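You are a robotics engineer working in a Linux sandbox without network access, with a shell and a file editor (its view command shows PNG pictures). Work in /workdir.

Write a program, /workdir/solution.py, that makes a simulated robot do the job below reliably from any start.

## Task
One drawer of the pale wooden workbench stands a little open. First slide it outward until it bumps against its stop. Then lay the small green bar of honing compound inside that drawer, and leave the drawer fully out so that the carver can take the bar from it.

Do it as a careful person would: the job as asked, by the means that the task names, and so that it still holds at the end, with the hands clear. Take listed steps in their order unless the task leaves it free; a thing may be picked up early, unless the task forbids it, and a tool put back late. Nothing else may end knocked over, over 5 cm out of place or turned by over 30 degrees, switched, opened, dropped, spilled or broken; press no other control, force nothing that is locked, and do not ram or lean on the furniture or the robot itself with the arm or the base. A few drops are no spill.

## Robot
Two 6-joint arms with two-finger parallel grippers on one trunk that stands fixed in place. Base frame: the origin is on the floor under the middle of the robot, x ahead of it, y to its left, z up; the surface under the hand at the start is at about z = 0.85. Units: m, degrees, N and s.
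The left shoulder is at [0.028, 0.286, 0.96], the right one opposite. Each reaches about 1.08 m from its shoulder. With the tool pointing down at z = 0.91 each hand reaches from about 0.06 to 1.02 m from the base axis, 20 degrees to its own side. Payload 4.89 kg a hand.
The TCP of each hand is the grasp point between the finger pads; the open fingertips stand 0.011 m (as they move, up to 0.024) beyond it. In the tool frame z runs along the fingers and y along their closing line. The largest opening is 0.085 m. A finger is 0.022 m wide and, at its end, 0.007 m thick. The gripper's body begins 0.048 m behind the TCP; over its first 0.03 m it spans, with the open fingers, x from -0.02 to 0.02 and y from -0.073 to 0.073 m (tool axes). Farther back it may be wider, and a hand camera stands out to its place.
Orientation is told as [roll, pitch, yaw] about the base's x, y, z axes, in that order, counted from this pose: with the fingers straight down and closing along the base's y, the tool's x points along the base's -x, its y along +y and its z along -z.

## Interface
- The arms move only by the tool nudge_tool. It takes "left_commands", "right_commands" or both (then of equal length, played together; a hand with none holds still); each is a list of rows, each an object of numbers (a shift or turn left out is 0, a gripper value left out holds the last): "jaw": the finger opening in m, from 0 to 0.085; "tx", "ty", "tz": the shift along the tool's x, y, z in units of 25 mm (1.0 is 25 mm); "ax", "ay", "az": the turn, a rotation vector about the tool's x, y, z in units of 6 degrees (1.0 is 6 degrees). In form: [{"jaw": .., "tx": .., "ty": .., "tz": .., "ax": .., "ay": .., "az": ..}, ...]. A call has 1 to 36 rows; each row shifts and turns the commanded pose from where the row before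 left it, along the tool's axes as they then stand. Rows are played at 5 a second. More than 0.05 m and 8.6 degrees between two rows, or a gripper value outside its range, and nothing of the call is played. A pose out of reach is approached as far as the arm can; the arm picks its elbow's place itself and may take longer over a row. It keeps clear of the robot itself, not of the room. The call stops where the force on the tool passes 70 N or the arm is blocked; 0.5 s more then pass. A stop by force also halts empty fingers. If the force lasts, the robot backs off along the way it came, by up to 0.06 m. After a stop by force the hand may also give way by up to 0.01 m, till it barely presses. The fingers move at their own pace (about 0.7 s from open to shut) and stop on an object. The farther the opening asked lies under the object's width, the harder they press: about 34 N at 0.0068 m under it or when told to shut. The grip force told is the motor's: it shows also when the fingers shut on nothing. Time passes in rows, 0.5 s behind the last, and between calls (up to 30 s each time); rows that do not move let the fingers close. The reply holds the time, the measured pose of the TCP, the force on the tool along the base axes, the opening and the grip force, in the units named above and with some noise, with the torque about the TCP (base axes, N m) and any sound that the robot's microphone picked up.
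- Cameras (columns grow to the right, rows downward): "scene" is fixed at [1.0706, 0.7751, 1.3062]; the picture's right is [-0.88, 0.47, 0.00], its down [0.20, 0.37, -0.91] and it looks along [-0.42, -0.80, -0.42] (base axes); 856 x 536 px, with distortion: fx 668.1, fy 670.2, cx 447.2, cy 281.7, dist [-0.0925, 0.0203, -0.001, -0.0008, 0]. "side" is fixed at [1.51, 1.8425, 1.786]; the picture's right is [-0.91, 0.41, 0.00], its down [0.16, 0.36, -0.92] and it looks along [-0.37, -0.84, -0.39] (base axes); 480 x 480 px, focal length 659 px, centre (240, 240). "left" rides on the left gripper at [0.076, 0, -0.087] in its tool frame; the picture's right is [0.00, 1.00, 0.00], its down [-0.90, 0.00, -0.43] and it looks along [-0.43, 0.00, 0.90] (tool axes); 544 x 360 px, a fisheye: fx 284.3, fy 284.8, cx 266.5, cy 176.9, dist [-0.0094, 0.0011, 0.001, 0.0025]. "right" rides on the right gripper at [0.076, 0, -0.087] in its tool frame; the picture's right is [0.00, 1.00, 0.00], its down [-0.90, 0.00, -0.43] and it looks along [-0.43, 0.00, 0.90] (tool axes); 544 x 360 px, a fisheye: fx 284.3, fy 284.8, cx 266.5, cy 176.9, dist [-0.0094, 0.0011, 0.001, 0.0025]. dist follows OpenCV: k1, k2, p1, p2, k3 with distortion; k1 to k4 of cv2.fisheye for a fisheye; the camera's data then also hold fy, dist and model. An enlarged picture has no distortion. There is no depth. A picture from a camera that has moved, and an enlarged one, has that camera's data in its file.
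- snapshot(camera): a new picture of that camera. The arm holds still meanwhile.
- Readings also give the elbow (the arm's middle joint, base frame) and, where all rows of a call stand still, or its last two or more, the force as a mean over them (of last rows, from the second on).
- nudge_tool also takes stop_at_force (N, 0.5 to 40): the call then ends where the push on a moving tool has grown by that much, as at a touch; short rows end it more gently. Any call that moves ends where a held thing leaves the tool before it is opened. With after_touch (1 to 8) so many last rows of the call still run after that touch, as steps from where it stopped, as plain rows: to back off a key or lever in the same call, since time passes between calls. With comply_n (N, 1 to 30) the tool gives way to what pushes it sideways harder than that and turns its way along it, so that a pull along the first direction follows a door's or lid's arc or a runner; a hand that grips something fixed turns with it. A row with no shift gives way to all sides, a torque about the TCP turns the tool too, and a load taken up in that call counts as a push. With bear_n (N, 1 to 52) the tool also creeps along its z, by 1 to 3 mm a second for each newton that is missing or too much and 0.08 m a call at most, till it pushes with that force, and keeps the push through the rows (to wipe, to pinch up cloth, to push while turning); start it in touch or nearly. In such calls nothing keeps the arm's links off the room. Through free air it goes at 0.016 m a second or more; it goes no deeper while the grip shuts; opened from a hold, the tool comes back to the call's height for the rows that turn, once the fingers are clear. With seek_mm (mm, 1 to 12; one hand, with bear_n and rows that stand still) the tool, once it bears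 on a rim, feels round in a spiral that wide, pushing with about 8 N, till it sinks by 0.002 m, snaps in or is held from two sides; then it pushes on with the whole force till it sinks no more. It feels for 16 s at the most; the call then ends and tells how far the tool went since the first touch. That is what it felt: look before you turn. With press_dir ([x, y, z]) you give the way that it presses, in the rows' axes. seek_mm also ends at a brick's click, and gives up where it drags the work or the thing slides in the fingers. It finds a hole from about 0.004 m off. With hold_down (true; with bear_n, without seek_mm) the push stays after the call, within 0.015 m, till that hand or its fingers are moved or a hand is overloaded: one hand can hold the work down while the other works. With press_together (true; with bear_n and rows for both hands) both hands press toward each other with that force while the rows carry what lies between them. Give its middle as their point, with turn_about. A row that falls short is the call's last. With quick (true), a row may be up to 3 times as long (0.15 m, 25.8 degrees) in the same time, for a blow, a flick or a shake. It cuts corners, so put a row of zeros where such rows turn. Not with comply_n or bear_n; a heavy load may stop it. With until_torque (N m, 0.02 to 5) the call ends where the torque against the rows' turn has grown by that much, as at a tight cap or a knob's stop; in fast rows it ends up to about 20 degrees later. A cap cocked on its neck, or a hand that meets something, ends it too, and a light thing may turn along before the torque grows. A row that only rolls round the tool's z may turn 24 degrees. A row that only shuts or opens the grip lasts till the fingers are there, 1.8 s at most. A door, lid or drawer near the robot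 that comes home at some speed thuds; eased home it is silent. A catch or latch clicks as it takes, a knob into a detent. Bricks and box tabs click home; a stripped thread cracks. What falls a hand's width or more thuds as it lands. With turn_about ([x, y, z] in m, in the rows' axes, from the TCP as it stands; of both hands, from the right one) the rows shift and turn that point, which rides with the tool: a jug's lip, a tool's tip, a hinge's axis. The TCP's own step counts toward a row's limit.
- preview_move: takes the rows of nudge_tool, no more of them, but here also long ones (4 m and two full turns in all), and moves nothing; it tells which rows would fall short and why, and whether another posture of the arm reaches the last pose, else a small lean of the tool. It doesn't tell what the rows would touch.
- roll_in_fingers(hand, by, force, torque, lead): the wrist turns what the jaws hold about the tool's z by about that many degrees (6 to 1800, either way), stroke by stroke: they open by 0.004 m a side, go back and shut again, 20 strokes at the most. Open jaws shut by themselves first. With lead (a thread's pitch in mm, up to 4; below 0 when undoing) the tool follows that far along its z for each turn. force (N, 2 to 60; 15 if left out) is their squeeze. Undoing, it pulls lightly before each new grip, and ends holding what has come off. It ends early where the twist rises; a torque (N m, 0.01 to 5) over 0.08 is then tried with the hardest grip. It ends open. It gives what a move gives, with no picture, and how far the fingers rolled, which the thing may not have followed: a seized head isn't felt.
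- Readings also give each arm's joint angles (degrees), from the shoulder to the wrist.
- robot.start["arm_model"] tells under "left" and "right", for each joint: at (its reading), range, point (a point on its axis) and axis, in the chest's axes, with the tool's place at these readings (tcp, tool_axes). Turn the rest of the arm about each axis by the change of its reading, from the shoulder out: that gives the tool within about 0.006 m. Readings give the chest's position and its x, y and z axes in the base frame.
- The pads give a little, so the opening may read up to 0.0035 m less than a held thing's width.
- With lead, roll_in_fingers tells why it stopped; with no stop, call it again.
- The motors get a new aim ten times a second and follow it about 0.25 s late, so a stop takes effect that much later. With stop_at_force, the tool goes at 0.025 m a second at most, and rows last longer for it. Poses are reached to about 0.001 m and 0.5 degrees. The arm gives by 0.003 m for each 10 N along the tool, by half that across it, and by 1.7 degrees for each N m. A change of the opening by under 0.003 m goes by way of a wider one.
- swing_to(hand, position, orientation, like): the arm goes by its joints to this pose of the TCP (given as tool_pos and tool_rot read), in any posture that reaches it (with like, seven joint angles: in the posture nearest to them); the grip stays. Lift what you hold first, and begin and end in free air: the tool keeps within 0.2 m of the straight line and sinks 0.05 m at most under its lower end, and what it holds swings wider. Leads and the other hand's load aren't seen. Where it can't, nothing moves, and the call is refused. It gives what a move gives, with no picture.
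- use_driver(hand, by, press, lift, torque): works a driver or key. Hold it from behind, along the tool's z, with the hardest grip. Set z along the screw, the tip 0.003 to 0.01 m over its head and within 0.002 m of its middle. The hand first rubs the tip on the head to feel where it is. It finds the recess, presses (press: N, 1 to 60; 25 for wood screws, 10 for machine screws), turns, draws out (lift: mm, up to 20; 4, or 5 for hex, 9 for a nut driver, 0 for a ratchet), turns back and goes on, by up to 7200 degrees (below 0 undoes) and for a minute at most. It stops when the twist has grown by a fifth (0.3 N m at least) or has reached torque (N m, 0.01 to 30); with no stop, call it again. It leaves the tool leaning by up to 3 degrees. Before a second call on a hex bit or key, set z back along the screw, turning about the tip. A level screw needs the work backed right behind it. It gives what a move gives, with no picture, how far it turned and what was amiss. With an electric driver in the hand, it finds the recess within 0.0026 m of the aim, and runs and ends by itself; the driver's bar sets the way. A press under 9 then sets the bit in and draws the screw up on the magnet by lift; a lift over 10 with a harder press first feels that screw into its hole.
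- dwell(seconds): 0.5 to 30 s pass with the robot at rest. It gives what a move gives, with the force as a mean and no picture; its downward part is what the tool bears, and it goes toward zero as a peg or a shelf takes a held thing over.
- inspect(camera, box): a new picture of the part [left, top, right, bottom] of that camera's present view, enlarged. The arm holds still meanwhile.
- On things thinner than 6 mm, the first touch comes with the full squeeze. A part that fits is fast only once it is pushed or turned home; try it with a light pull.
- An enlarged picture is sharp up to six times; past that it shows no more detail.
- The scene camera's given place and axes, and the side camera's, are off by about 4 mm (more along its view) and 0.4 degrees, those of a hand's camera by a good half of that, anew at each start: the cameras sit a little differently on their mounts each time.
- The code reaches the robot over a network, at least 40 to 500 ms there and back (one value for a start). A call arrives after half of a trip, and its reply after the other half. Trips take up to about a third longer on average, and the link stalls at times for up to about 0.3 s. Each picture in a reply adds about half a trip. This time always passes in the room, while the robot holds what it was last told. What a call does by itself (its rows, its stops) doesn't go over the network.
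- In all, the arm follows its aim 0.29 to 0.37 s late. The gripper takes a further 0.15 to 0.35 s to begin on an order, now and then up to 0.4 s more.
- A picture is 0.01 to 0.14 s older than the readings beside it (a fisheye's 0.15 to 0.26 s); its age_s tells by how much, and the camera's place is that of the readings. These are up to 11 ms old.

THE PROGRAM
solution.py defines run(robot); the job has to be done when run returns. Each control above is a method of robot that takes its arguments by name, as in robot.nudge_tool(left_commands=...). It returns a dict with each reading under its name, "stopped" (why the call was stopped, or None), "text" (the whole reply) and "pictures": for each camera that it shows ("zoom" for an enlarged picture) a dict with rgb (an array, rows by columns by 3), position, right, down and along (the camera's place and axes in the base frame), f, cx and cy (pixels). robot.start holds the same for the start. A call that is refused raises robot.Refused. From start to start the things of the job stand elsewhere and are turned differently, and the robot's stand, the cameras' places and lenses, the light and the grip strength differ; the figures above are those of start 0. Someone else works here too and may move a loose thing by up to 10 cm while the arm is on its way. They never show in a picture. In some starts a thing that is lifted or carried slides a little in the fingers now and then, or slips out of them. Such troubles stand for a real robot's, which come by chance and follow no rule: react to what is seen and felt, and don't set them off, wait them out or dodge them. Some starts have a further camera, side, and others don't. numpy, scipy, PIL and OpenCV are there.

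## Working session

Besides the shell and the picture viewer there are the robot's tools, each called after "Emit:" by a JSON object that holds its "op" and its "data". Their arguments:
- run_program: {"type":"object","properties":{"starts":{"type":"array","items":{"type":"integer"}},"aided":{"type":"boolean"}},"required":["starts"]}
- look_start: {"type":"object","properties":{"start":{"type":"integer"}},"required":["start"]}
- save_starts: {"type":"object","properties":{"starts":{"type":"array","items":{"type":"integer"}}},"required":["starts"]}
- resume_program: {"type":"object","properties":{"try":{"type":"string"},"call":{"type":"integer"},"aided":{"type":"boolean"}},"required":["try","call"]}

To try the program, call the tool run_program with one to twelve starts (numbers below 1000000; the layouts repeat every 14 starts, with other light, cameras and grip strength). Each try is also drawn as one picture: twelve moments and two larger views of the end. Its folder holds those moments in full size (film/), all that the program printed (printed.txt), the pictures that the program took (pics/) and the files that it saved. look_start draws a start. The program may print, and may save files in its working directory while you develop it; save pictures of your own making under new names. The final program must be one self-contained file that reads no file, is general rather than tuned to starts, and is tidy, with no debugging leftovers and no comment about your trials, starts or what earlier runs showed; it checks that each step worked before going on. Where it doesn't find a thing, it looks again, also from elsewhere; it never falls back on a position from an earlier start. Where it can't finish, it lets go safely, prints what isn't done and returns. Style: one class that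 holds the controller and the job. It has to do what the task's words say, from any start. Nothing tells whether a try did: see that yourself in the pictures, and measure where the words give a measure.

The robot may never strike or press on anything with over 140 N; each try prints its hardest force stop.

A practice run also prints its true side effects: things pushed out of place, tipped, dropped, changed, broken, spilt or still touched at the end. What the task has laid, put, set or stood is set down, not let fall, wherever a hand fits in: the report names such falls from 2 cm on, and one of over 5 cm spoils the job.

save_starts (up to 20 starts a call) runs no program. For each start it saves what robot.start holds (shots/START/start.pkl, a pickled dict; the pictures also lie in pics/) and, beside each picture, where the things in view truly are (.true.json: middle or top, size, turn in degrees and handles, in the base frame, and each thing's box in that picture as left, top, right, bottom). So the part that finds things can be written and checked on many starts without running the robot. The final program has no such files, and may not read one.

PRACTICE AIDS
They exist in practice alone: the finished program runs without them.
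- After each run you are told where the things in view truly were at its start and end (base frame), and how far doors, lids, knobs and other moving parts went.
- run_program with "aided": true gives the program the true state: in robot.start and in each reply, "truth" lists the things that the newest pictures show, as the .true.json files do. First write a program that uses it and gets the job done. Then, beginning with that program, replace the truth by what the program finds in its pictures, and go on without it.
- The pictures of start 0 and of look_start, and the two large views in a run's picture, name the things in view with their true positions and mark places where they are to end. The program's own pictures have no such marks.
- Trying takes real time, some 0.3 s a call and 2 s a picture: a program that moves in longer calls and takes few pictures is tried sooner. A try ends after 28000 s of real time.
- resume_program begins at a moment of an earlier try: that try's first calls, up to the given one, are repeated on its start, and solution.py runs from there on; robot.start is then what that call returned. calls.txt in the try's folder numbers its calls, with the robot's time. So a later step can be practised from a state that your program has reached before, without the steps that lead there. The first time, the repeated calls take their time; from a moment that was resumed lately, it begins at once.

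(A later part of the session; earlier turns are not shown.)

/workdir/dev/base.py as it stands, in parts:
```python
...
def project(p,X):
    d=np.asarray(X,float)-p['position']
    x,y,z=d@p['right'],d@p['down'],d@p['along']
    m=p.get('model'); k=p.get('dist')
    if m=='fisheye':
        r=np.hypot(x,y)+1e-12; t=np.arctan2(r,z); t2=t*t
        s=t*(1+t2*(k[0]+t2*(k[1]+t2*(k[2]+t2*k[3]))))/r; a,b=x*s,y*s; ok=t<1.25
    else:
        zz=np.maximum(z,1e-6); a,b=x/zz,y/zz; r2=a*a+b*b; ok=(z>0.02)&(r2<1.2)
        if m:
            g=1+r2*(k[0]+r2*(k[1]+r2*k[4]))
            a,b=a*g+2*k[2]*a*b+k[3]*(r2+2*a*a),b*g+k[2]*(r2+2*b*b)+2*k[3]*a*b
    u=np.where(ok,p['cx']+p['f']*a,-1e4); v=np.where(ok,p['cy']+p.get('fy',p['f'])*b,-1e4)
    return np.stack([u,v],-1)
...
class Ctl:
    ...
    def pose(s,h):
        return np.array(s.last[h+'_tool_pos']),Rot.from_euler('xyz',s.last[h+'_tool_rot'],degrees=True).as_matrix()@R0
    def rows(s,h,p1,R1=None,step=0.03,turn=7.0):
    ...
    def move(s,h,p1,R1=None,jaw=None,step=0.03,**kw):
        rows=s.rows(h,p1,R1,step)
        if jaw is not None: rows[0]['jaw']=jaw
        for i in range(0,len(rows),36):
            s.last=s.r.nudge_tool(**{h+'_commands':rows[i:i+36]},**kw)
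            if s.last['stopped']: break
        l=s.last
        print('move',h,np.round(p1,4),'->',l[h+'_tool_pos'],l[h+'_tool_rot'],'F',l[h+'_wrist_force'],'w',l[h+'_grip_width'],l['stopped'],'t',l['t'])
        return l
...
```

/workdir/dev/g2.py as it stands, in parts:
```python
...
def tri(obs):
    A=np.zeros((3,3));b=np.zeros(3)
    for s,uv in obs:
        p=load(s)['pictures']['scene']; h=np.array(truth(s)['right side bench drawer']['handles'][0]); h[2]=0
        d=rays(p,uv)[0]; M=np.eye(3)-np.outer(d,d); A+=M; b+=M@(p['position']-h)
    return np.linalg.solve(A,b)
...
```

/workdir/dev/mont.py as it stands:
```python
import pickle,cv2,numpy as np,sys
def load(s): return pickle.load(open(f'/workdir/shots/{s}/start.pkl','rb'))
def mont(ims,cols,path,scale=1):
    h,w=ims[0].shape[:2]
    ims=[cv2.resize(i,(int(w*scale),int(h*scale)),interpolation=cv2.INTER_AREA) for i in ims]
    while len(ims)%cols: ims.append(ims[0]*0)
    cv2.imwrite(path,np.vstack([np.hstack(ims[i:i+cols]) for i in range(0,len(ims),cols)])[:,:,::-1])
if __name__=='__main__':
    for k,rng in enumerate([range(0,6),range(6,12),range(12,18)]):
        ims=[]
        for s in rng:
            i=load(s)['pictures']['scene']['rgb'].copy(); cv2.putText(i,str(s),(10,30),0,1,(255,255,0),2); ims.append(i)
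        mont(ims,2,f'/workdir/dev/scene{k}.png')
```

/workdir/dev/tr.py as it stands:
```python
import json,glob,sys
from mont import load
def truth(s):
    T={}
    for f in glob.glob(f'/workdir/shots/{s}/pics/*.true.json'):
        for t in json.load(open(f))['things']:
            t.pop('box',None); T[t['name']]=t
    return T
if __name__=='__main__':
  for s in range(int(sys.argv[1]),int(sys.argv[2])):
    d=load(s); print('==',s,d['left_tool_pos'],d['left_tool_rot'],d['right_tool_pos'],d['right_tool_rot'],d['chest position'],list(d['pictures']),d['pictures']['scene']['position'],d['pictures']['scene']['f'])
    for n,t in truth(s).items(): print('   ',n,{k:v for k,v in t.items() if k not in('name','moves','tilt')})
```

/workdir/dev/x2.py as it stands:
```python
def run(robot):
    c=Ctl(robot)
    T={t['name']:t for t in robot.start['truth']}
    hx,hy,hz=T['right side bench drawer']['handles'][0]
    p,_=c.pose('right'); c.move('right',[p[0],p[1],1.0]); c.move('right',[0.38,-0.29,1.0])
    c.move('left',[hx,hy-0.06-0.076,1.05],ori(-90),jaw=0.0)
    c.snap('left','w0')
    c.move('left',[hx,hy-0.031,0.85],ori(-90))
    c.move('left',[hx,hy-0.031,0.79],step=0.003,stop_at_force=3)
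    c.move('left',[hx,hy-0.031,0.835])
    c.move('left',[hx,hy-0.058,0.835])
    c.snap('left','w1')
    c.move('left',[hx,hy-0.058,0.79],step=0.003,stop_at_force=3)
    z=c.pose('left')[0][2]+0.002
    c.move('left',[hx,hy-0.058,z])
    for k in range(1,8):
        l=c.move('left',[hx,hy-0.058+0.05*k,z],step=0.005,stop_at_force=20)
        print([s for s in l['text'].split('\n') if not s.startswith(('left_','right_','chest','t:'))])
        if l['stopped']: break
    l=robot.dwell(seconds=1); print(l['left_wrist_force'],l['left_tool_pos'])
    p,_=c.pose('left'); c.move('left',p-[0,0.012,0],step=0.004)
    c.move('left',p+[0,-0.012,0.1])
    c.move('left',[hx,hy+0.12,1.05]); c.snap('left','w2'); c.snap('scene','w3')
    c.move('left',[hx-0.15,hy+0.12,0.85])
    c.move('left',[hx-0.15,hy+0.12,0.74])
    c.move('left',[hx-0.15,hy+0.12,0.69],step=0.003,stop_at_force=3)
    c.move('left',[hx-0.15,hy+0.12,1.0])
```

```bash
cd /workdir/dev; cat > col.py <<'E'
from base import *
from mont import *
from tr import truth
import os
S=sorted(map(int,os.listdir('../shots')))
def frame(s):
    d=truth(s)['right side bench drawer']; n=np.array(d['axis']); n/=np.linalg.norm(n); u=np.cross(n,UP); h=np.array(d['handles'][0]); h[2]=0
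    return h,u,n
def stats(p,X):
    hsv=cv2.cvtColor(cv2.GaussianBlur(p['rgb'],(0,0),1).astype(np.float32)/255,cv2.COLOR_RGB2HSV)
    uv=project(p,X).reshape(-1,2); H,W=hsv.shape[:2]
    ok=(uv[:,0]>5)&(uv[:,0]<W-5)&(uv[:,1]>5)&(uv[:,1]<(200 if p.get('model')=='fisheye' else H-1))
    if ok.sum()<1: return np.full((3,3),np.nan)
    v=hsv[uv[ok,1].round().astype(int),uv[ok,0].round().astype(int)]; v[:,0]=(v[:,0]+60)%360-60
    return np.percentile(v,[5,50,95],axis=0)
if __name__=='__main__':
    R={k:[] for k in ['wood_r','floor_r','floor_l','bar_scene','wood_scene','bar_side']}
    for s in S:
        P=load(s)['pictures']; h,u,n=frame(s)
        a,b=np.meshgrid(np.linspace(-.4,.3,40),np.linspace(-.45,-.11,20)); X=h+a[...,None]*u+b[...,None]*n+0.85*UP
        R['wood_r'].append(stats(P['right'],X)); R['wood_scene'].append(stats(P['scene'],X))
        a,b=np.meshgrid(np.linspace(-.2,.3,40),np.linspace(0.03,0.1,20)); X=h+a[...,None]*u+b[...,None]*n+0.8*UP
        R['floor_r'].append(stats(P['right'],X)); R['floor_l'].append(stats(P['left'],X+0.06*n))
        c=np.array(truth(s)['honing compound bar']['centre']); X=c+np.array([[0,0,0.011],[0,0,0],[0,0,0.005]])
        R['bar_scene'].append(stats(P['scene'],X))
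        if 'side' in P: R['bar_side'].append(stats(P['side'],X))
    np.set_printoptions(precision=2,suppress=True,linewidth=200)
    for k,v in R.items():
        v=np.array(v); print(k,len(v),'min of p5',np.nanmin(v[:,0],0),'medians',np.nanmin(v[:,1],0),np.nanmax(v[:,1],0),'max of p95',np.nanmax(v[:,2],0))
E
python3 col.py
```

```text
wood_r 40 min of p5 [22.03  0.14  0.52] medians [23.35  0.19  0.58] [36.77  0.45  0.98] max of p95 [40.59  0.5   1.  ]
floor_r 40 min of p5 [-2.4   0.23  0.07] medians [10.34  0.65  0.2 ] [13.58  0.85  0.54] max of p95 [16.01  0.89  0.59]
floor_l 40 min of p5 [-23.08   0.05   0.24] medians [8.   0.51 0.33] [23.41  0.77  0.78] max of p95 [38.42  0.81  1.  ]
bar_scene 40 min of p5 [28.77  0.27  0.18] medians [41.54  0.31  0.23] [131.54   0.5    0.78] max of p95 [131.67   0.63   0.92]
wood_scene 40 min of p5 [-10.1    0.04   0.09] medians [25.31  0.2   0.62] [38.13  0.48  1.  ] max of p95 [216.92   0.5    1.  ]
bar_side 40 min of p5 [40.19  0.24  0.19] medians [80.49  0.33  0.22] [140.     0.53   0.66] max of p95 [140.28   0.54   0.68]
```

```bash
cd /workdir/dev; sed -i '/^# profiles/,$d' g2.py; cat >> g2.py <<'E'
print('bracket bottom',tri([(2,(243,107)),(8,(248,139)),(7,(256,123)),(6,(482,31)),(0,(311,26)),(1,(250,86))]))
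print('bracket 2 bottom',tri([(8,(63,154)),(7,(64,141)),(6,(292,30)),(0,(65,39))]))
print('bracket tip',tri([(7,(311.7,42.7)),(8,(307.7,58.3)),(2,(307,3))]))
E
python3 g2.py
```

```text
shelf front top corner [-0.23245416 -0.4683259   1.40998792]
shelf front bottom corner [-0.23380693 -0.47046162  1.38922825]
bench corner front [-0.4562114  -0.07543987  0.85161036]
bench corner back [-0.45842831 -0.66976204  0.85544656]
bracket bottom [-0.10927701 -0.70029717  1.20765239]
bracket 2 bottom [ 0.37305632 -0.70607471  1.20822647]
bracket tip [-0.09077362 -0.48002262  1.38003209]
```

```bash
cd /workdir; cat > dev/core.py <<'E'
"""Pull the ajar workbench drawer out to its stop, then lay the honing bar in it.

A pose is [x, y, z, roll, pitch, yaw] of a TCP in the base frame (m, degrees).
Bench coordinates are (along its front edge, outward with the drawer, up).
"""
import itertools

import cv2
import numpy as np
from scipy.optimize import least_squares
from scipy.spatial.transform import Rotation

HANDS = ("left", "right")
UP = np.array([0.0, 0.0, 1.0])
FINGERS_DOWN = np.diag([-1.0, 1.0, -1.0])

# The robot.
ROW_TIME = 0.2
MAX_ROWS = 36
FULL_JAW = 0.085
CAMERA_IN_TOOL = np.array([0.076, 0.0, -0.087])
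STRETCH = (0.24, 0.809)  # usable distances from the shoulder to the wrist
MAX_TWIST = 150.0  # usable turn of the last joint
HAND_BALLS = np.array([  # x, y, z, radius in the tool frame: knuckles, body, camera, plug
    [0, 0.05, -0.06, 0.024], [0, -0.05, -0.06, 0.024], [0, 0, -0.1, 0.042],
    [0, 0, -0.145, 0.045], [0, 0, -0.195, 0.05], [0, 0, -0.255, 0.06],
    [0.082, 0, -0.1, 0.02], [-0.04, 0, -0.09, 0.025]])

# Sizes of the furniture and of the bar; where they stand is found in the pictures.
BENCH_TOP = 0.85
BENCH_DEPTH = 0.61
SLAB = 0.05  # thickness of the bench top
SHELF = ((0.05, 0.36), (0.10, 0.42), (0.16, 0.47), (0.24, 0.52))  # from the wall, over the top
BOARD = 0.018  # thickness of the drawer's front board
DRAWER_DEPTH = 0.105  # from the top of that board down to the drawer's floor
DRAWER_WALL = 0.03
CLUTTER_HEIGHT = 0.08
BAR = np.array([0.09, 0.03, 0.022])

TRAVEL_HEIGHT = BENCH_TOP + 0.15
LOOK_HEIGHT = BENCH_TOP + 0.28
STANDOFF = 0.04  # the last stretch before a grip or a set-down is made by feel


class DrawerJob:
    """The controller of both arms, and the job done with them."""

    def __init__(self, robot):
        self.robot = robot
        self.readings = robot.start
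        self.arms = {hand: self.arm_sizes(hand) for hand in HANDS}
        self.axes = np.eye(3)  # the bench's axes, as rows
        self.edge = None  # outward coordinate of the bench's front edge
        self.front = None  # outward coordinate of the drawer's outer face
        self.ends = None  # along coordinates of the front board's ends
        self.rim = BENCH_TOP - SLAB  # height of the front board's top
        self.stop = None  # where the outer face stands with the drawer fully out
        self.clutter = np.zeros((0, 3))  # bench coordinates of spots that other things take up
        self.load = None  # hand that holds the bar, and the bar's foot seen from its TCP
        self.laid = False

    # ------------------------------------------------------------------ geometry

    @staticmethod
    def frames(poses):
        """Tool axes, as columns, for one pose or an array of poses."""
        angles = np.asarray(poses, float)[..., 3:]
        return Rotation.from_euler("xyz", angles, degrees=True).as_matrix() @ FINGERS_DOWN

    @staticmethod
    def shifted(pose, shift):
        return pose + np.r_[shift, 0.0, 0.0, 0.0]

    @staticmethod
    def heading(vector):
        return np.degrees(np.arctan2(vector[1], vector[0]))

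    @staticmethod
    def direction(degrees):
        angle = np.radians(degrees)
        return np.stack([np.cos(angle), np.sin(angle), 0 * angle], -1)

    @staticmethod
    def wrapped(degrees, period=360.0):
        return (degrees + period / 2) % period - period / 2

    def tip_drop(self, poses, jaw):
        """How far the lowest corner of the fingers lies under the TCP."""
        length = 0.024 - 0.013 * (jaw / FULL_JAW) ** 2.5
        rise = np.abs(self.frames(poses)[..., 2, :])
        return rise[..., 0] * 0.011 + rise[..., 1] * (jaw / 2 + 0.007) + rise[..., 2] * length

    def to_base(self, along, outward, height):
        return np.stack(np.broadcast_arrays(along, outward, height), -1) @ self.axes

    def bench_pose(self, along, outward, height, pitch):
        """A pose at these bench coordinates, with the hand's camera on the outer side."""
        return np.r_[self.to_base(along, outward, height), 0.0, pitch, self.heading(-self.axes[1])]

    @property
    def drawer_floor(self):
        return self.rim - DRAWER_DEPTH

    def over_bench(self, points, margin=0.0):
        along, outward, _ = np.moveaxis(points @ self.axes.T, -1, 0)
        return ((outward < self.edge - margin) & (outward > self.edge - BENCH_DEPTH + margin)
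                & (along > self.ends[0] + margin) & (along < self.ends[1] + 0.35))

    def over_drawer(self, points, margin=0.0):
        along, outward, _ = np.moveaxis(points @ self.axes.T, -1, 0)
        inset = DRAWER_WALL + margin
        return ((outward > self.edge + margin) & (outward < self.front - inset)
                & (along > self.ends[0] + inset) & (along < self.ends[1] - inset))

    # ------------------------------------------------------------------ arm model

    def arm_sizes(self, hand):
        model = self.robot.start["arm_model"][hand]
        point, lateral = np.array(model["point"]), np.array(model["axis"][1])

        def span(start, end):
            return np.linalg.norm(np.cross(end - start, lateral))

        return {"base": point[0] + self.robot.start["chest position"],
                "upper": span(point[1], point[3]), "fore": span(point[3], point[4]),
                "offset": (point[6] - point[0]) @ lateral,
                "wrist": np.linalg.norm(point[6] - point[5]),
                "tool": np.linalg.norm(model["tcp"] - point[6])}

    def posture(self, hand, poses):
        """Where the arm's links stand, elbow up, for an array of poses."""
        arm, frames = self.arms[hand], self.frames(poses)
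        flange = poses[:, :3] - arm["tool"] * frames[:, :, 2]
        x, y, _ = (flange - arm["base"]).T
        swing = np.arctan2(y, x) - np.arcsin(np.clip(arm["offset"] / np.hypot(x, y), -1, 1))
        lateral = self.direction(np.degrees(swing) + 90)
        ahead = np.cross(frames[:, :, 2], lateral)
        ahead /= np.linalg.norm(ahead, axis=1, keepdims=True)
        bend = flange - arm["wrist"] * ahead
        wrist = bend - arm["offset"] * lateral
        stretch = np.linalg.norm(wrist - arm["base"], axis=1, keepdims=True)
        line = (wrist - arm["base"]) / stretch
        foot = (arm["upper"] ** 2 - arm["fore"] ** 2 + stretch ** 2) / (2 * stretch)
        rise = np.sqrt(np.maximum(arm["upper"] ** 2 - foot ** 2, 0))
        elbow = arm["base"] + foot * line + rise * np.cross(line, lateral)
        twist = np.degrees(np.arccos(np.clip(-np.sum(ahead * frames[:, :, 0], 1), -1, 1)))
        cap = wrist - 0.025 * np.sign(arm["offset"]) * lateral
        links = [bend, (bend + flange) / 2, cap, *np.linspace(wrist, elbow, 6)]
        reached = (stretch[:, 0] > STRETCH[0]) & (stretch[:, 0] < STRETCH[1]) & (twist < MAX_TWIST)
        return {"reached": reached, "stretch": stretch[:, 0], "twist": twist,
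                "links": np.stack(links, 1)}

    def reaches(self, hand, poses):
        return bool(self.posture(hand, np.atleast_2d(poses))["reached"].all())

    def balls(self, hand, poses, jaw):
        """Centres and radii of balls that cover the hand and the arm at each pose."""
        fingers = [[0, side * (jaw / 2 + out), z, radius] for side in (-1, 1)
                   for out, z, radius in ((0.002, -0.008, 0.011), (0.01, -0.035, 0.016))]
        parts = np.vstack([HAND_BALLS, fingers])
        centres = poses[:, None, :3] + parts[:, :3] @ self.frames(poses).transpose(0, 2, 1)
        links = self.posture(hand, poses)["links"]
        return np.hstack([centres, links]), np.r_[parts[:, 3], np.full(links.shape[1], 0.055)]

    def obstacles(self, margin):
        """Lower and upper corners of boxes in bench coordinates, widened by a margin."""
        (near, far), wall, big = self.ends, self.edge - BENCH_DEPTH, 5.0
        low = self.drawer_floor - 0.03
        boxes = [[near - 0.12, wall, 0, big, self.edge, BENCH_TOP],
                 [-big, -big, 0, big, wall, big],
                 [near, wall, low, far, self.front, self.drawer_floor],
                 [near, self.front - DRAWER_WALL, low, far, self.front, self.rim],
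                 [near, wall, low, near + DRAWER_WALL, self.front, self.rim],
                 [far - DRAWER_WALL, wall, low, far, self.front, self.rim]]
        boxes += [[near + 0.1, wall, BENCH_TOP + height, big, wall + depth, big]
                  for depth, height in SHELF]
        boxes = np.vstack([boxes, np.hstack([self.clutter, self.clutter + CLUTTER_HEIGHT * UP])])
        grow = np.array([margin, margin, 0.0])
        return boxes[:, :3] - grow, boxes[:, 3:] + grow

    def is_free(self, hand, waypoints, jaw, margin):
        """Whether the arm reaches all along this path and stays off the room."""
        poses = np.vstack([np.linspace(a, b, 2 + int(np.linalg.norm((b - a)[:3]) / 0.03))
                           for a, b in zip(waypoints, waypoints[1:])])
        if not self.reaches(hand, poses):
            return False
        centres, radii = self.balls(hand, poses, jaw)
        centres = (centres @ self.axes.T)[:, :, None]
        low, high = self.obstacles(margin)
        gaps = np.linalg.norm(centres - np.clip(centres, low, high), axis=-1)
        return bool((gaps > radii[:, None] + 0.002).all())

    def drawn_in(self, hand, pose):
        """The pose, moved level toward the arm's shoulder as far as the reach asks."""
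        inward = self.direction(self.heading(self.arms[hand]["base"] - pose[:3]))
        for _ in range(60):
            if self.posture(hand, pose[None])["stretch"][0] < STRETCH[1] - 0.004:
                break
            pose = self.shifted(pose, 0.005 * inward)
        return pose

    def nearer_hand(self, point):
        return min(HANDS, key=lambda hand: np.linalg.norm((self.arms[hand]["base"] - point)[:2]))

    # ------------------------------------------------------------------ motion

    def pose(self, hand):
        return np.r_[self.readings[hand + "_tool_pos"], self.readings[hand + "_tool_rot"]]

    def width(self, hand):
        return self.readings[hand + "_grip_width"]

    def play(self, hand, rows, **options):
        """Play the rows; return why they were stopped, or None."""
        for first in range(0, len(rows), MAX_ROWS):
            commands = {hand + "_commands": rows[first:first + MAX_ROWS]}
            self.readings = self.robot.nudge_tool(**commands, **options)
            if self.readings["stopped"]:
                return self.readings["stopped"]
        return None

    def rows_to(self, hand, target, speed, eased):
        start = self.pose(hand)
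        change = target - start
        steps = max(np.linalg.norm(change[:3]) / (speed * ROW_TIME), np.abs(change[3:]).sum() / 8)
        share = np.linspace(0, 1, int(1.5 * steps) + 3 if eased else int(steps) + 2)
        if eased:
            share = share * share * (3 - 2 * share)
        poses = start + share[:, None] * change
        frames = self.frames(poses)
        rows = []
        for i, frame in enumerate(frames[:-1]):
            shift = (poses[i + 1] - poses[i])[:3] @ frame / 0.025
            turn = Rotation.from_matrix(frame.T @ frames[i + 1]).as_rotvec(degrees=True) / 6
            rows.append(dict(zip(("tx", "ty", "tz", "ax", "ay", "az"), map(float, [*shift, *turn]))))
        return rows

    def move(self, hand, target, speed=0.2):
        """Go straight through free air; fail if the hand doesn't get there."""
        for _ in range(2):
            stopped = self.play(hand, self.rows_to(hand, target, speed, eased=True))
            if stopped:
                raise RuntimeError(stopped)
            miss = np.abs(self.pose(hand) - target)
            if miss[:3].max() < 0.004 and miss[3:].max() < 2:
                return
        raise RuntimeError(f"the {hand} hand fell short of its aim")

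    def feel(self, hand, target, force, speed=0.015):
        """Go straight and slowly until the hand meets this force; tell whether it did."""
        rows = self.rows_to(hand, target, speed, eased=False)
        return self.play(hand, rows, stop_at_force=force) is not None

    def set_jaw(self, hand, jaw):
        if abs(self.width(hand) - jaw) > 0.004:
            self.play(hand, [{"jaw": float(jaw)}, {}, {}])

    def rise(self, hand):
        """Lift the hand clear of what lies on the bench."""
        for height in (BENCH_TOP + 0.05, TRAVEL_HEIGHT):
            pose = self.pose(hand)
            if pose[2] < height - 0.025:
                self.move(hand, self.drawn_in(hand, self.shifted(pose, (height - pose[2]) * UP)))

    def rest_pose(self, hand):
        """Drawn in and under the wall shelf; swung aside if that side is away from the wall."""
        base = self.arms[hand]["base"]
        side = np.sign(base[1])
        roomy = self.edge is not None and side * self.axes[1, 1] > 0.3
        swing = 35.0 * side if roomy else 0.0
        place = (base + 0.34 * self.direction(swing)
                 + self.arms[hand]["offset"] * self.direction(swing + 90))
        return np.r_[place[:2], TRAVEL_HEIGHT, 0.0, 0.0, swing]

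    def park(self, hand):
        rest = self.rest_pose(hand)
        if np.abs(self.pose(hand) - rest)[:3].max() > 0.01:
            self.rise(hand)
            self.move(hand, rest)

    def travel(self, hand, target):
        """Bring the empty hand to a pose over the work, with the other hand out of the way."""
        self.park(HANDS[1 - HANDS.index(hand)])
        if np.linalg.norm((target - self.pose(hand))[:2]) > 0.04:
            self.rise(hand)
            if target[2] < TRAVEL_HEIGHT - 0.08:
                self.move(hand, self.drawn_in(hand, np.r_[target[:2], TRAVEL_HEIGHT, target[3:]]))
        halfway = (self.pose(hand) + target) / 2
        if not self.reaches(hand, halfway):
            self.move(hand, self.drawn_in(hand, halfway))
        self.move(hand, target)

    # ------------------------------------------------------------------ pictures

    def snapshot(self, camera):
        return self.robot.snapshot(camera=camera)["pictures"][camera]

    def look_down(self, hand, along, outward, pitch):
        """A picture from the hand's camera, held over these bench coordinates."""
        pose = self.bench_pose(along, outward, LOOK_HEIGHT, pitch)
        self.travel(hand, self.drawn_in(hand, self.shifted(pose, -self.frames(pose) @ CAMERA_IN_TOOL)))
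        return self.snapshot(hand)

    @staticmethod
    def rays(picture, pixels):
        """Unit directions in the base frame of the rays through these pixels."""
        lens = np.array([[picture["f"], 0, picture["cx"]],
                         [0, picture.get("fy", picture["f"]), picture["cy"]], [0, 0, 1.0]])
        undistort = (cv2.fisheye if picture.get("model") == "fisheye" else cv2).undistortPoints
        flat = undistort(np.asarray(pixels, float).reshape(-1, 1, 2), lens,
                         np.asarray(picture.get("dist", np.zeros(5)), float))[:, 0]
        rays = flat[:, :1] * picture["right"] + flat[:, 1:] * picture["down"] + picture["along"]
        return rays / np.linalg.norm(rays, axis=1, keepdims=True)

    @staticmethod
    def colours_at(picture, points):
        """What a hand's picture shows at a grid of points: RGB from 0 to 1, black if out of view."""
        view = np.array([picture["right"], picture["down"], picture["along"]])
        x, y, z = np.moveaxis((points - picture["position"]) @ view.T, -1, 0)
        radius = np.hypot(x, y) + 1e-9
        angle = np.arctan2(radius, z)
        scale = angle * np.polyval([*picture["dist"][::-1], 1.0], angle ** 2) / radius
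        columns = np.where(angle < 1.2, picture["cx"] + picture["f"] * scale * x, -9.0)
        rows = picture["cy"] + picture["fy"] * scale * y
        rgb = cv2.GaussianBlur(picture["rgb"].astype(np.float32) / 255, (0, 0), 0.7)
        return cv2.remap(rgb, columns.astype(np.float32), rows.astype(np.float32), cv2.INTER_LINEAR)

    @staticmethod
    def hsv(rgb):
        return cv2.split(cv2.cvtColor(rgb, cv2.COLOR_RGB2HSV))

    def wood_edges(self, picture):
        """Straight edges, at the height of the rim, where the wood under a hand's camera ends
        over the red floor: the outward direction and the two ends of each, longest first."""
        cell = 0.002
        offsets = np.arange(-0.6, 0.6, cell)
        centre = np.r_[picture["position"][:2], self.rim]
        grid = centre + np.stack([*np.meshgrid(offsets, offsets), np.zeros((offsets.size,) * 2)], -1)
        hue, saturation, value = self.hsv(self.colours_at(picture, grid))
        wood = (hue > 18) & (hue < 60) & (saturation > 0.08) & (value > 0.4 * np.percentile(value, 90))
        floor = ((hue <= 18) | (hue > 340)) & (saturation > 0.2)
        soft = cv2.GaussianBlur(wood.astype(np.float32), (0, 0), 1.5)
        row, column = np.nonzero(cv2.Canny((255 * soft).astype(np.uint8), 80, 160))
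        slope = -np.stack([cv2.Sobel(soft, -1, 1, 0), cv2.Sobel(soft, -1, 0, 1)], -1)[row, column]
        slope /= np.linalg.norm(slope, axis=1, keepdims=True) + 1e-9
        beyond = np.clip(np.c_[column, row] + 4 * slope, 0, offsets.size - 1).round().astype(int)
        on_floor = floor[beyond[:, 1], beyond[:, 0]]
        points = np.c_[offsets[column], offsets[row]]
        normals = self.direction(np.arange(0.0, 360.0))[:, :2]
        facing, distance = slope @ normals.T > 0.85, points @ normals.T
        unused, edges = np.ones(len(points), bool), []
        for _ in range(4):
            bins = np.arange(0.0, 0.6, 0.006)
            votes = np.array([np.histogram(distance[unused & on_floor & facing[:, i], i], bins)[0]
                              for i in range(len(normals))])
            best, step = np.unravel_index(votes.argmax(), votes.shape)
            if votes.max() * cell < 0.08:
                break
            normal, offset = normals[best], bins[step] + 0.003
            for band in (0.006, 0.004, 0.004):
                member = unused & facing[:, best] & (np.abs(points @ normal - offset) < band)
                middle = points[member].mean(0)
                fitted = np.linalg.svd(points[member] - middle, full_matrices=False)[2][1]
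                normal = fitted * np.sign(fitted @ normal)
                offset = middle @ normal
            unused &= ~(facing[:, best] & (np.abs(points @ normal - offset) < 0.012))
            outward = np.r_[normal, 0.0]
            along = np.cross(outward, UP)
            spread = np.sort(points[member] @ along[:2])
            run = max(np.split(spread, np.nonzero(np.diff(spread) > 0.1)[0] + 1), key=len)
            ends = centre + offset * outward + np.outer(run[[0, -1]], along)
            edges.append((len(run), outward, ends))
        return [edge[1:] for edge in sorted(edges, key=lambda edge: -edge[0])]

    def gap_edge(self, picture):
        """Outward coordinate of the bench's edge, where the darker gap behind the drawer's
        front board begins; None if there is no such gap."""
        along = np.linspace(self.ends[0] + 0.1, self.ends[1] - 0.1, 120)
        outward = np.arange(self.front - 0.14, self.front - 0.035, 0.001)
        rgb = self.colours_at(picture, self.to_base(along[:, None], outward, BENCH_TOP))
        brightness = np.log(rgb.mean(-1) + 0.01)
        fall = np.median(brightness[:, :-6] - brightness[:, 6:], 0)
        if fall.max() < 0.15:
            return None
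        first = np.argmax(fall > 0.5 * fall.max())
        return outward[3 + first + fall[first:first + 5].argmax()]

    def hidden_by_hand(self, hand, picture, points):
        """Which points the hand's own fingers and body hide from its camera."""
        pose = self.pose(hand)
        frame = self.frames(pose)
        camera, local = (picture["position"] - pose[:3]) @ frame, (points - pose[:3]) @ frame
        hidden = np.zeros(points.shape[:-1], bool)
        for x in np.linspace(-0.024, 0.024, 7):
            share = (camera[0] - x) / np.maximum(camera[0] - local[..., 0], 1e-6)
            _, y, z = np.moveaxis(camera + share[..., None] * (local - camera), -1, 0)
            half = self.width(hand) / 2
            finger = (np.abs(y) > half - 0.008) & (np.abs(y) < half + 0.022) & (z < 0.03)
            hidden |= (share < 1) & (finger | ((np.abs(y) < 0.085) & (z < -0.005)))
        return hidden

    def note_clutter(self, hand, picture):
        """Update the spots on the bench and in the drawer that other things take up."""
        cell = 0.005
        along, outward, height = self.axes @ picture["position"]
        offsets = np.arange(-0.4, 0.4, cell)
        for level, inside in ((BENCH_TOP, self.over_bench), (self.drawer_floor, self.over_drawer)):
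            grid = self.to_base(along + offsets[:, None], outward + offsets, level)
            rgb = self.colours_at(picture, grid)
            seen = inside(grid, 0.015) & rgb.any(-1) & ~self.hidden_by_hand(hand, picture, grid)
            seen &= np.hypot(offsets[:, None], offsets) < 1.5 * (height - level)
            if level < BENCH_TOP:
                share = (height - BENCH_TOP) / (height - level)
                seen &= outward + share * offsets > self.edge + 0.005
            seen = cv2.erode(seen.astype(np.uint8), np.ones((3, 3), np.uint8)) > 0
            if seen.sum() < 200:
                continue
            red, green, blue = np.moveaxis(np.log(rgb + 0.01), -1, 0)
            bar = cv2.dilate(self.bar_colour(rgb), np.ones((5, 5), np.uint8)) > 0
            dark = green < np.median(green[seen]) - 1.0
            cold = red - blue < np.median((red - blue)[seen]) - 0.28
            other = (seen & ~bar & (dark | cold)).astype(np.uint8)
            other = cv2.morphologyEx(other, cv2.MORPH_OPEN, np.ones((3, 3), np.uint8)) > 0
            index = np.round((self.clutter[:, :2] - [along, outward] - offsets[0]) / cell).astype(int)
            index = np.clip(index, 0, offsets.size - 1)
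            renewed = seen[index[:, 0], index[:, 1]] & (np.abs(self.clutter[:, 2] - level) < 0.02)
            found = grid[::2, ::2][other[::2, ::2]] @ self.axes.T
            self.clutter = np.vstack([self.clutter[~renewed], found])

    def bar_colour(self, rgb):
        hue, saturation, value = self.hsv(rgb)
        return ((hue > 70) & (hue < 165) & (saturation > 0.22) & (value > 0.07)).astype(np.uint8)

    def fit_bar(self, picture, rays, level):
        """Fit the bar, lying at this level, to the rays of an outline: foot, heading and misfit."""
        camera, view = picture["position"], rays.mean(0) / np.linalg.norm(rays.mean(0))
        distance = (level + BAR[2] / 2 - camera[2]) / view[2]
        guess = camera + distance * view
        across = np.linalg.svd(view[None])[2][1:]
        sides = self.direction(np.arange(0.0, 360.0, 10.0))[:, :2] @ across
        outline = (rays @ sides.T / (rays @ view)[:, None]).max(0)
        box = np.array(list(itertools.product((-0.5, 0.5), (-0.5, 0.5), (0, 1)))) * (BAR - [0.002, 0.002, 0])

        def misfit(guess):
            corners = Rotation.from_euler("z", guess[2]).apply(box) + [*guess[:2], level] - camera
            return distance * ((corners @ sides.T / (corners @ view)[:, None]).max(0) - outline)

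        fit = min((least_squares(misfit, [*guess[:2], turn], x_scale=[0.01, 0.01, 0.3], max_nfev=25)
                   for turn in np.arange(4) * np.pi / 4), key=lambda fit: fit.cost)
        return {"foot": np.r_[fit.x[:2], level], "heading": np.degrees(fit.x[2]),
                "misfit": np.sqrt(np.mean(fit.fun ** 2))}

    def bar_in(self, picture, tolerance=0.012):
        """The bar as this picture shows it, on the bench or in the drawer; None if it doesn't."""
        rgb = cv2.GaussianBlur(picture["rgb"].astype(np.float32) / 255, (0, 0), 0.8)
        mask = cv2.morphologyEx(self.bar_colour(rgb), cv2.MORPH_OPEN, np.ones((3, 3), np.uint8))
        outlines = cv2.findContours(mask, cv2.RETR_EXTERNAL, cv2.CHAIN_APPROX_NONE)[0]
        fits = []
        for outline in sorted(outlines, key=cv2.contourArea, reverse=True)[:6]:
            rays = self.rays(picture, outline)
            view = rays.mean(0)
            if cv2.contourArea(outline) < 30 or view[2] > -0.1:
                continue
            for level, inside in ((BENCH_TOP, self.over_bench), (self.drawer_floor, self.over_drawer)):
                place = picture["position"] + view * (level + BAR[2] / 2 - picture["position"][2]) / view[2]
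                if inside(place, -0.015):
                    fits.append(self.fit_bar(picture, rays, level))
        return min((fit for fit in fits if fit["misfit"] < tolerance),
                   key=lambda fit: fit["misfit"], default=None)

    # ------------------------------------------------------------------ the drawer

    def edge_views(self):
        """Pictures in which to seek the drawer: those of the start, then new ones from elsewhere."""
        yield [self.robot.start["pictures"][hand] for hand in HANDS]
        for reach, hand in itertools.product((0.15, 0.35), HANDS):
            ahead = self.shifted(self.rest_pose(hand), [reach, 0, 0.04])
            ahead[1] *= 0.5 if reach < 0.2 else 0.0
            self.travel(hand, ahead)
            yield [self.snapshot(hand)]

    def find_drawer(self):
        for pictures in self.edge_views():
            edges = [edge for picture in pictures for edge in self.wood_edges(picture)]
            edges.sort(key=lambda edge: -np.linalg.norm(edge[1][1] - edge[1][0]))
            if any(self.examine_edge(*edge) for edge in edges[:3]):
                return
        raise RuntimeError("no drawer that stands open was found")

    def examine_edge(self, outward, ends):
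        """Look down on an edge of the wood and tell whether it is the open drawer's front."""
        hand = self.nearer_hand(ends.mean(0))
        self.adopt_front(outward, ends)
        for _ in range(4):
            aim = np.array([np.mean(self.ends), self.front])
            picture = self.look_down(hand, aim[0], aim[1] - 0.1, 12.0)
            aim = self.to_base(*aim, self.rim)
            found = self.front_in(picture, 0.15)
            if found is None:
                return False
            self.adopt_front(*found)
            if np.linalg.norm(found[1].mean(0) - aim) < 0.03:
                break
        self.edge = self.gap_edge(picture) if self.ends[1] - self.ends[0] > 0.35 else None
        return self.edge is not None

    def adopt_front(self, outward, ends):
        self.axes = np.array([np.cross(outward, UP), outward, UP])
        self.ends = np.sort(ends @ self.axes[0])
        self.front = ends.mean(0) @ outward

    def front_in(self, picture, tolerance):
        """The longest edge in the picture that lies about where the drawer's front should."""
        for outward, ends in self.wood_edges(picture):
            if outward @ self.axes[1] > 0.95 and abs(ends.mean(0) @ self.axes[1] - self.front) < tolerance:
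                return outward, ends
        return None

    def hook_place(self):
        """A hand, and a place along the front board, from which the whole pull is in reach."""
        middle = np.mean(self.ends)
        first = self.nearer_hand(self.to_base(middle, self.edge + 0.2, 0.0))
        for aside in (0.0, -0.08, 0.08, -0.16, 0.16, -0.24, 0.24):
            for hand in sorted(HANDS, key=lambda hand: hand != first):
                pull = [self.bench_pose(middle + aside, self.edge + out, self.rim, -10.0)
                        for out in np.linspace(0.0, 0.38, 9)]
                if self.reaches(hand, pull):
                    return hand, middle + aside
        raise RuntimeError("the drawer's front is out of reach")

    def hook_pose(self, along, outward, height):
        """The pose that puts the shut fingertips here, the hand leaning away from the bench."""
        pose = self.bench_pose(along, outward, height, -10.0)
        return self.shifted(pose, self.tip_drop(pose, 0.0) * UP + 0.004 * self.axes[1])

    def hook_drawer(self, hand, along):
        """Feel the top of the front board, then sink the shut fingers into the gap behind it."""
        board = self.front - BOARD / 2
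        self.travel(hand, self.hook_pose(along, board, BENCH_TOP + 0.08))
        self.set_jaw(hand, 0.0)
        self.move(hand, self.hook_pose(along, board, self.rim + 0.025))
        if not self.feel(hand, self.hook_pose(along, board, self.rim - 0.02), 3.0):
            raise RuntimeError("the drawer's front board is not where it was seen")
        self.rim = self.pose(hand)[2] - self.tip_drop(self.pose(hand), 0.0)
        gap = max((self.edge + self.front - BOARD) / 2, self.front - BOARD - 0.024)
        for outward in (gap, gap - 0.006, gap + 0.006):
            self.move(hand, self.shifted(self.pose(hand), 0.01 * UP))
            self.move(hand, self.hook_pose(along, outward, self.rim + 0.008))
            if not self.feel(hand, self.hook_pose(along, outward, self.rim - 0.02), 4.0):
                return
        raise RuntimeError("the fingers did not get behind the drawer's front board")

    def pull_drawer(self):
        """Draw the drawer out until it bears on its stop, and see that it came along."""
        hand, along = self.hook_place()
        self.hook_drawer(hand, along)
        outward = self.axes[1]
        for _ in range(8):
            before = self.pose(hand)
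            met = self.feel(hand, self.drawn_in(hand, self.shifted(before, 0.17 * outward)), 16.0, 0.025)
            if met and (self.pose(hand) - before)[:3] @ outward < 0.004:
                break
        else:
            raise RuntimeError("the drawer's stop was not felt")
        self.front = self.pose(hand)[:3] @ outward + 0.011 + BOARD
        self.move(hand, self.shifted(self.pose(hand), -0.012 * outward), 0.05)
        felt = self.front
        self.view_drawer()
        if abs(self.front - felt) > 0.012:
            raise RuntimeError("the drawer did not stay where the fingers left it")
        self.stop = self.front
        print(f"The drawer is at its stop, {self.front - self.edge:.3f} m out from the bench's edge.")

    def view_drawer(self):
        """Look down into the drawer; measure where its front stands and what lies in it."""
        hand = self.nearer_hand(self.to_base(np.mean(self.ends), self.front, 0.0))
        for aside in (0.0, -0.1, 0.1):
            picture = self.look_down(hand, np.mean(self.ends) + aside, self.front - 0.1, 6.0)
            found = self.front_in(picture, 0.4)
            if found is not None:
                self.front = found[1].mean(0) @ self.axes[1]
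                self.note_clutter(hand, picture)
                return picture
        raise RuntimeError("the drawer's front is not to be seen")

    # ------------------------------------------------------------------ the bar

    def bar_views(self):
        """Ever new pictures in which to seek the bar, the last ones from over the furniture."""
        for camera in ("scene", *HANDS, "side"):
            if camera in self.robot.start["pictures"]:
                yield self.snapshot(camera)
        yield self.view_drawer()
        for inward, along in itertools.product((0.0, 0.18), np.linspace(*self.ends, 4)[:0:-1]):
            hand = self.nearer_hand(self.to_base(along, self.edge - inward - 0.1, 0.0))
            yield self.look_down(hand, along, self.edge - inward, -5.0)
        for hand in HANDS:
            self.park(hand)
        yield self.snapshot("scene")

    def find_bar(self):
        for picture in self.bar_views():
            bar = self.bar_in(picture)
            if bar is not None:
                return bar
        raise RuntimeError("the green bar was not found")

    def approach(self, hand, grip):
        """The poses for a last look at the bar and for the start of the felt way down to it."""
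        back = -self.frames(grip)[:, 2]
        above = self.shifted(grip, STANDOFF * back)
        return self.drawn_in(hand, self.shifted(above, 0.07 * back)), above

    def plan_grip(self, bar):
        """The hand, the pose with the open fingertips on the ground, and the opening.

        Best is an upright hand, square to the bar and at its middle. For more reach or room
        the hand leans, grips nearer to an end, or comes askew and lets the jaws turn the bar.
        """
        roll, pitch, skew, flip, shift = (values.ravel() for values in np.meshgrid(
            np.arange(-15.0, 16, 5), np.arange(-45.0, 46, 5), np.arange(-45.0, 46, 15),
            (0.0, 180.0), np.linspace(-0.024, 0.024, 5)))
        jaw = 0.064 + 0.021 * np.abs(skew) / 45
        poses = np.c_[bar["foot"] + shift[:, None] * self.direction(bar["heading"]),
                      roll, pitch, self.wrapped(bar["heading"] + skew + flip)]
        poses[:, 2] += self.tip_drop(poses, jaw)
        poses[:, :2] -= self.frames(poses)[:, :2, 2] * 0.01
        strain = np.abs(pitch) / 25 + (roll / 7) ** 2 + (skew / 18) ** 2 + np.abs(shift) / 0.018
        options = []
        for hand in HANDS:
            posture = self.posture(hand, poses)
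            cost = (strain + posture["twist"] / 300 + np.abs(poses[:, 5] - self.pose(hand)[5]) / 200
                    + 2 * np.abs(posture["stretch"] - 0.55))
            options += [(cost[i], hand, i) for i in np.nonzero(posture["reached"])[0]]
        options.sort()
        for margin, count in ((0.02, 150), (0.01, 500), (0.002, 3000)):
            for _, hand, i in options[:count]:
                if self.is_free(hand, [*self.approach(hand, poses[i]), poses[i]], jaw[i], margin):
                    return hand, poses[i], jaw[i]
        raise RuntimeError("the bar lies where no hand can grip it")

    def line_up(self):
        """Bring an open hand over the bar as its own camera sees it; return the grip and the bar."""
        bar = self.find_bar()
        hand, grip, jaw = self.plan_grip(bar)
        for _ in range(6):
            self.travel(hand, self.approach(hand, grip)[0])
            self.set_jaw(hand, FULL_JAW)
            looker, picture = hand, self.snapshot(hand)
            self.note_clutter(hand, picture)
            seen = self.bar_in(picture)
            bar = seen or self.find_bar()
            hand, grip, jaw = self.plan_grip(bar)
            change = np.abs(self.approach(hand, grip)[0] - self.pose(hand))
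            if seen and hand == looker and change[:3].max() < 0.03 and change[3:].max() < 20:
                return hand, grip, jaw, bar
        raise RuntimeError("the hand could not be lined up with the bar")

    def pick_bar(self):
        hand, grip, jaw, bar = self.line_up()
        hover, above = self.approach(hand, grip)
        self.set_jaw(hand, jaw)
        self.move(hand, above, 0.1)
        seen = self.bar_in(self.snapshot(hand))
        if (seen is None or np.linalg.norm(seen["foot"] - bar["foot"]) > 0.01
                or abs(self.wrapped(seen["heading"] - bar["heading"], 180)) > 12):
            raise RuntimeError("the bar no longer lies under the fingers")
        down = self.frames(grip)[:, 2]
        met = self.feel(hand, self.shifted(grip, 0.012 * down), 3.0)
        ground = self.pose(hand)
        if not met or ground[2] > grip[2] + 0.009:
            self.move(hand, above, 0.1)
            raise RuntimeError("the fingers did not come down beside the bar")
        level = ground[2] - self.tip_drop(ground, jaw)
        lift = max(level + 0.004 + self.tip_drop(ground, BAR[1]) - ground[2], 0.003)
        self.move(hand, self.shifted(ground, lift * down / down[2]), 0.05)
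        self.set_jaw(hand, 0.0)
        if not BAR[2] - 0.008 < self.width(hand) < BAR[1] + 0.025:
            self.set_jaw(hand, jaw)
            self.move(hand, above, 0.1)
            raise RuntimeError("the fingers did not shut on the bar")
        pose = self.pose(hand)
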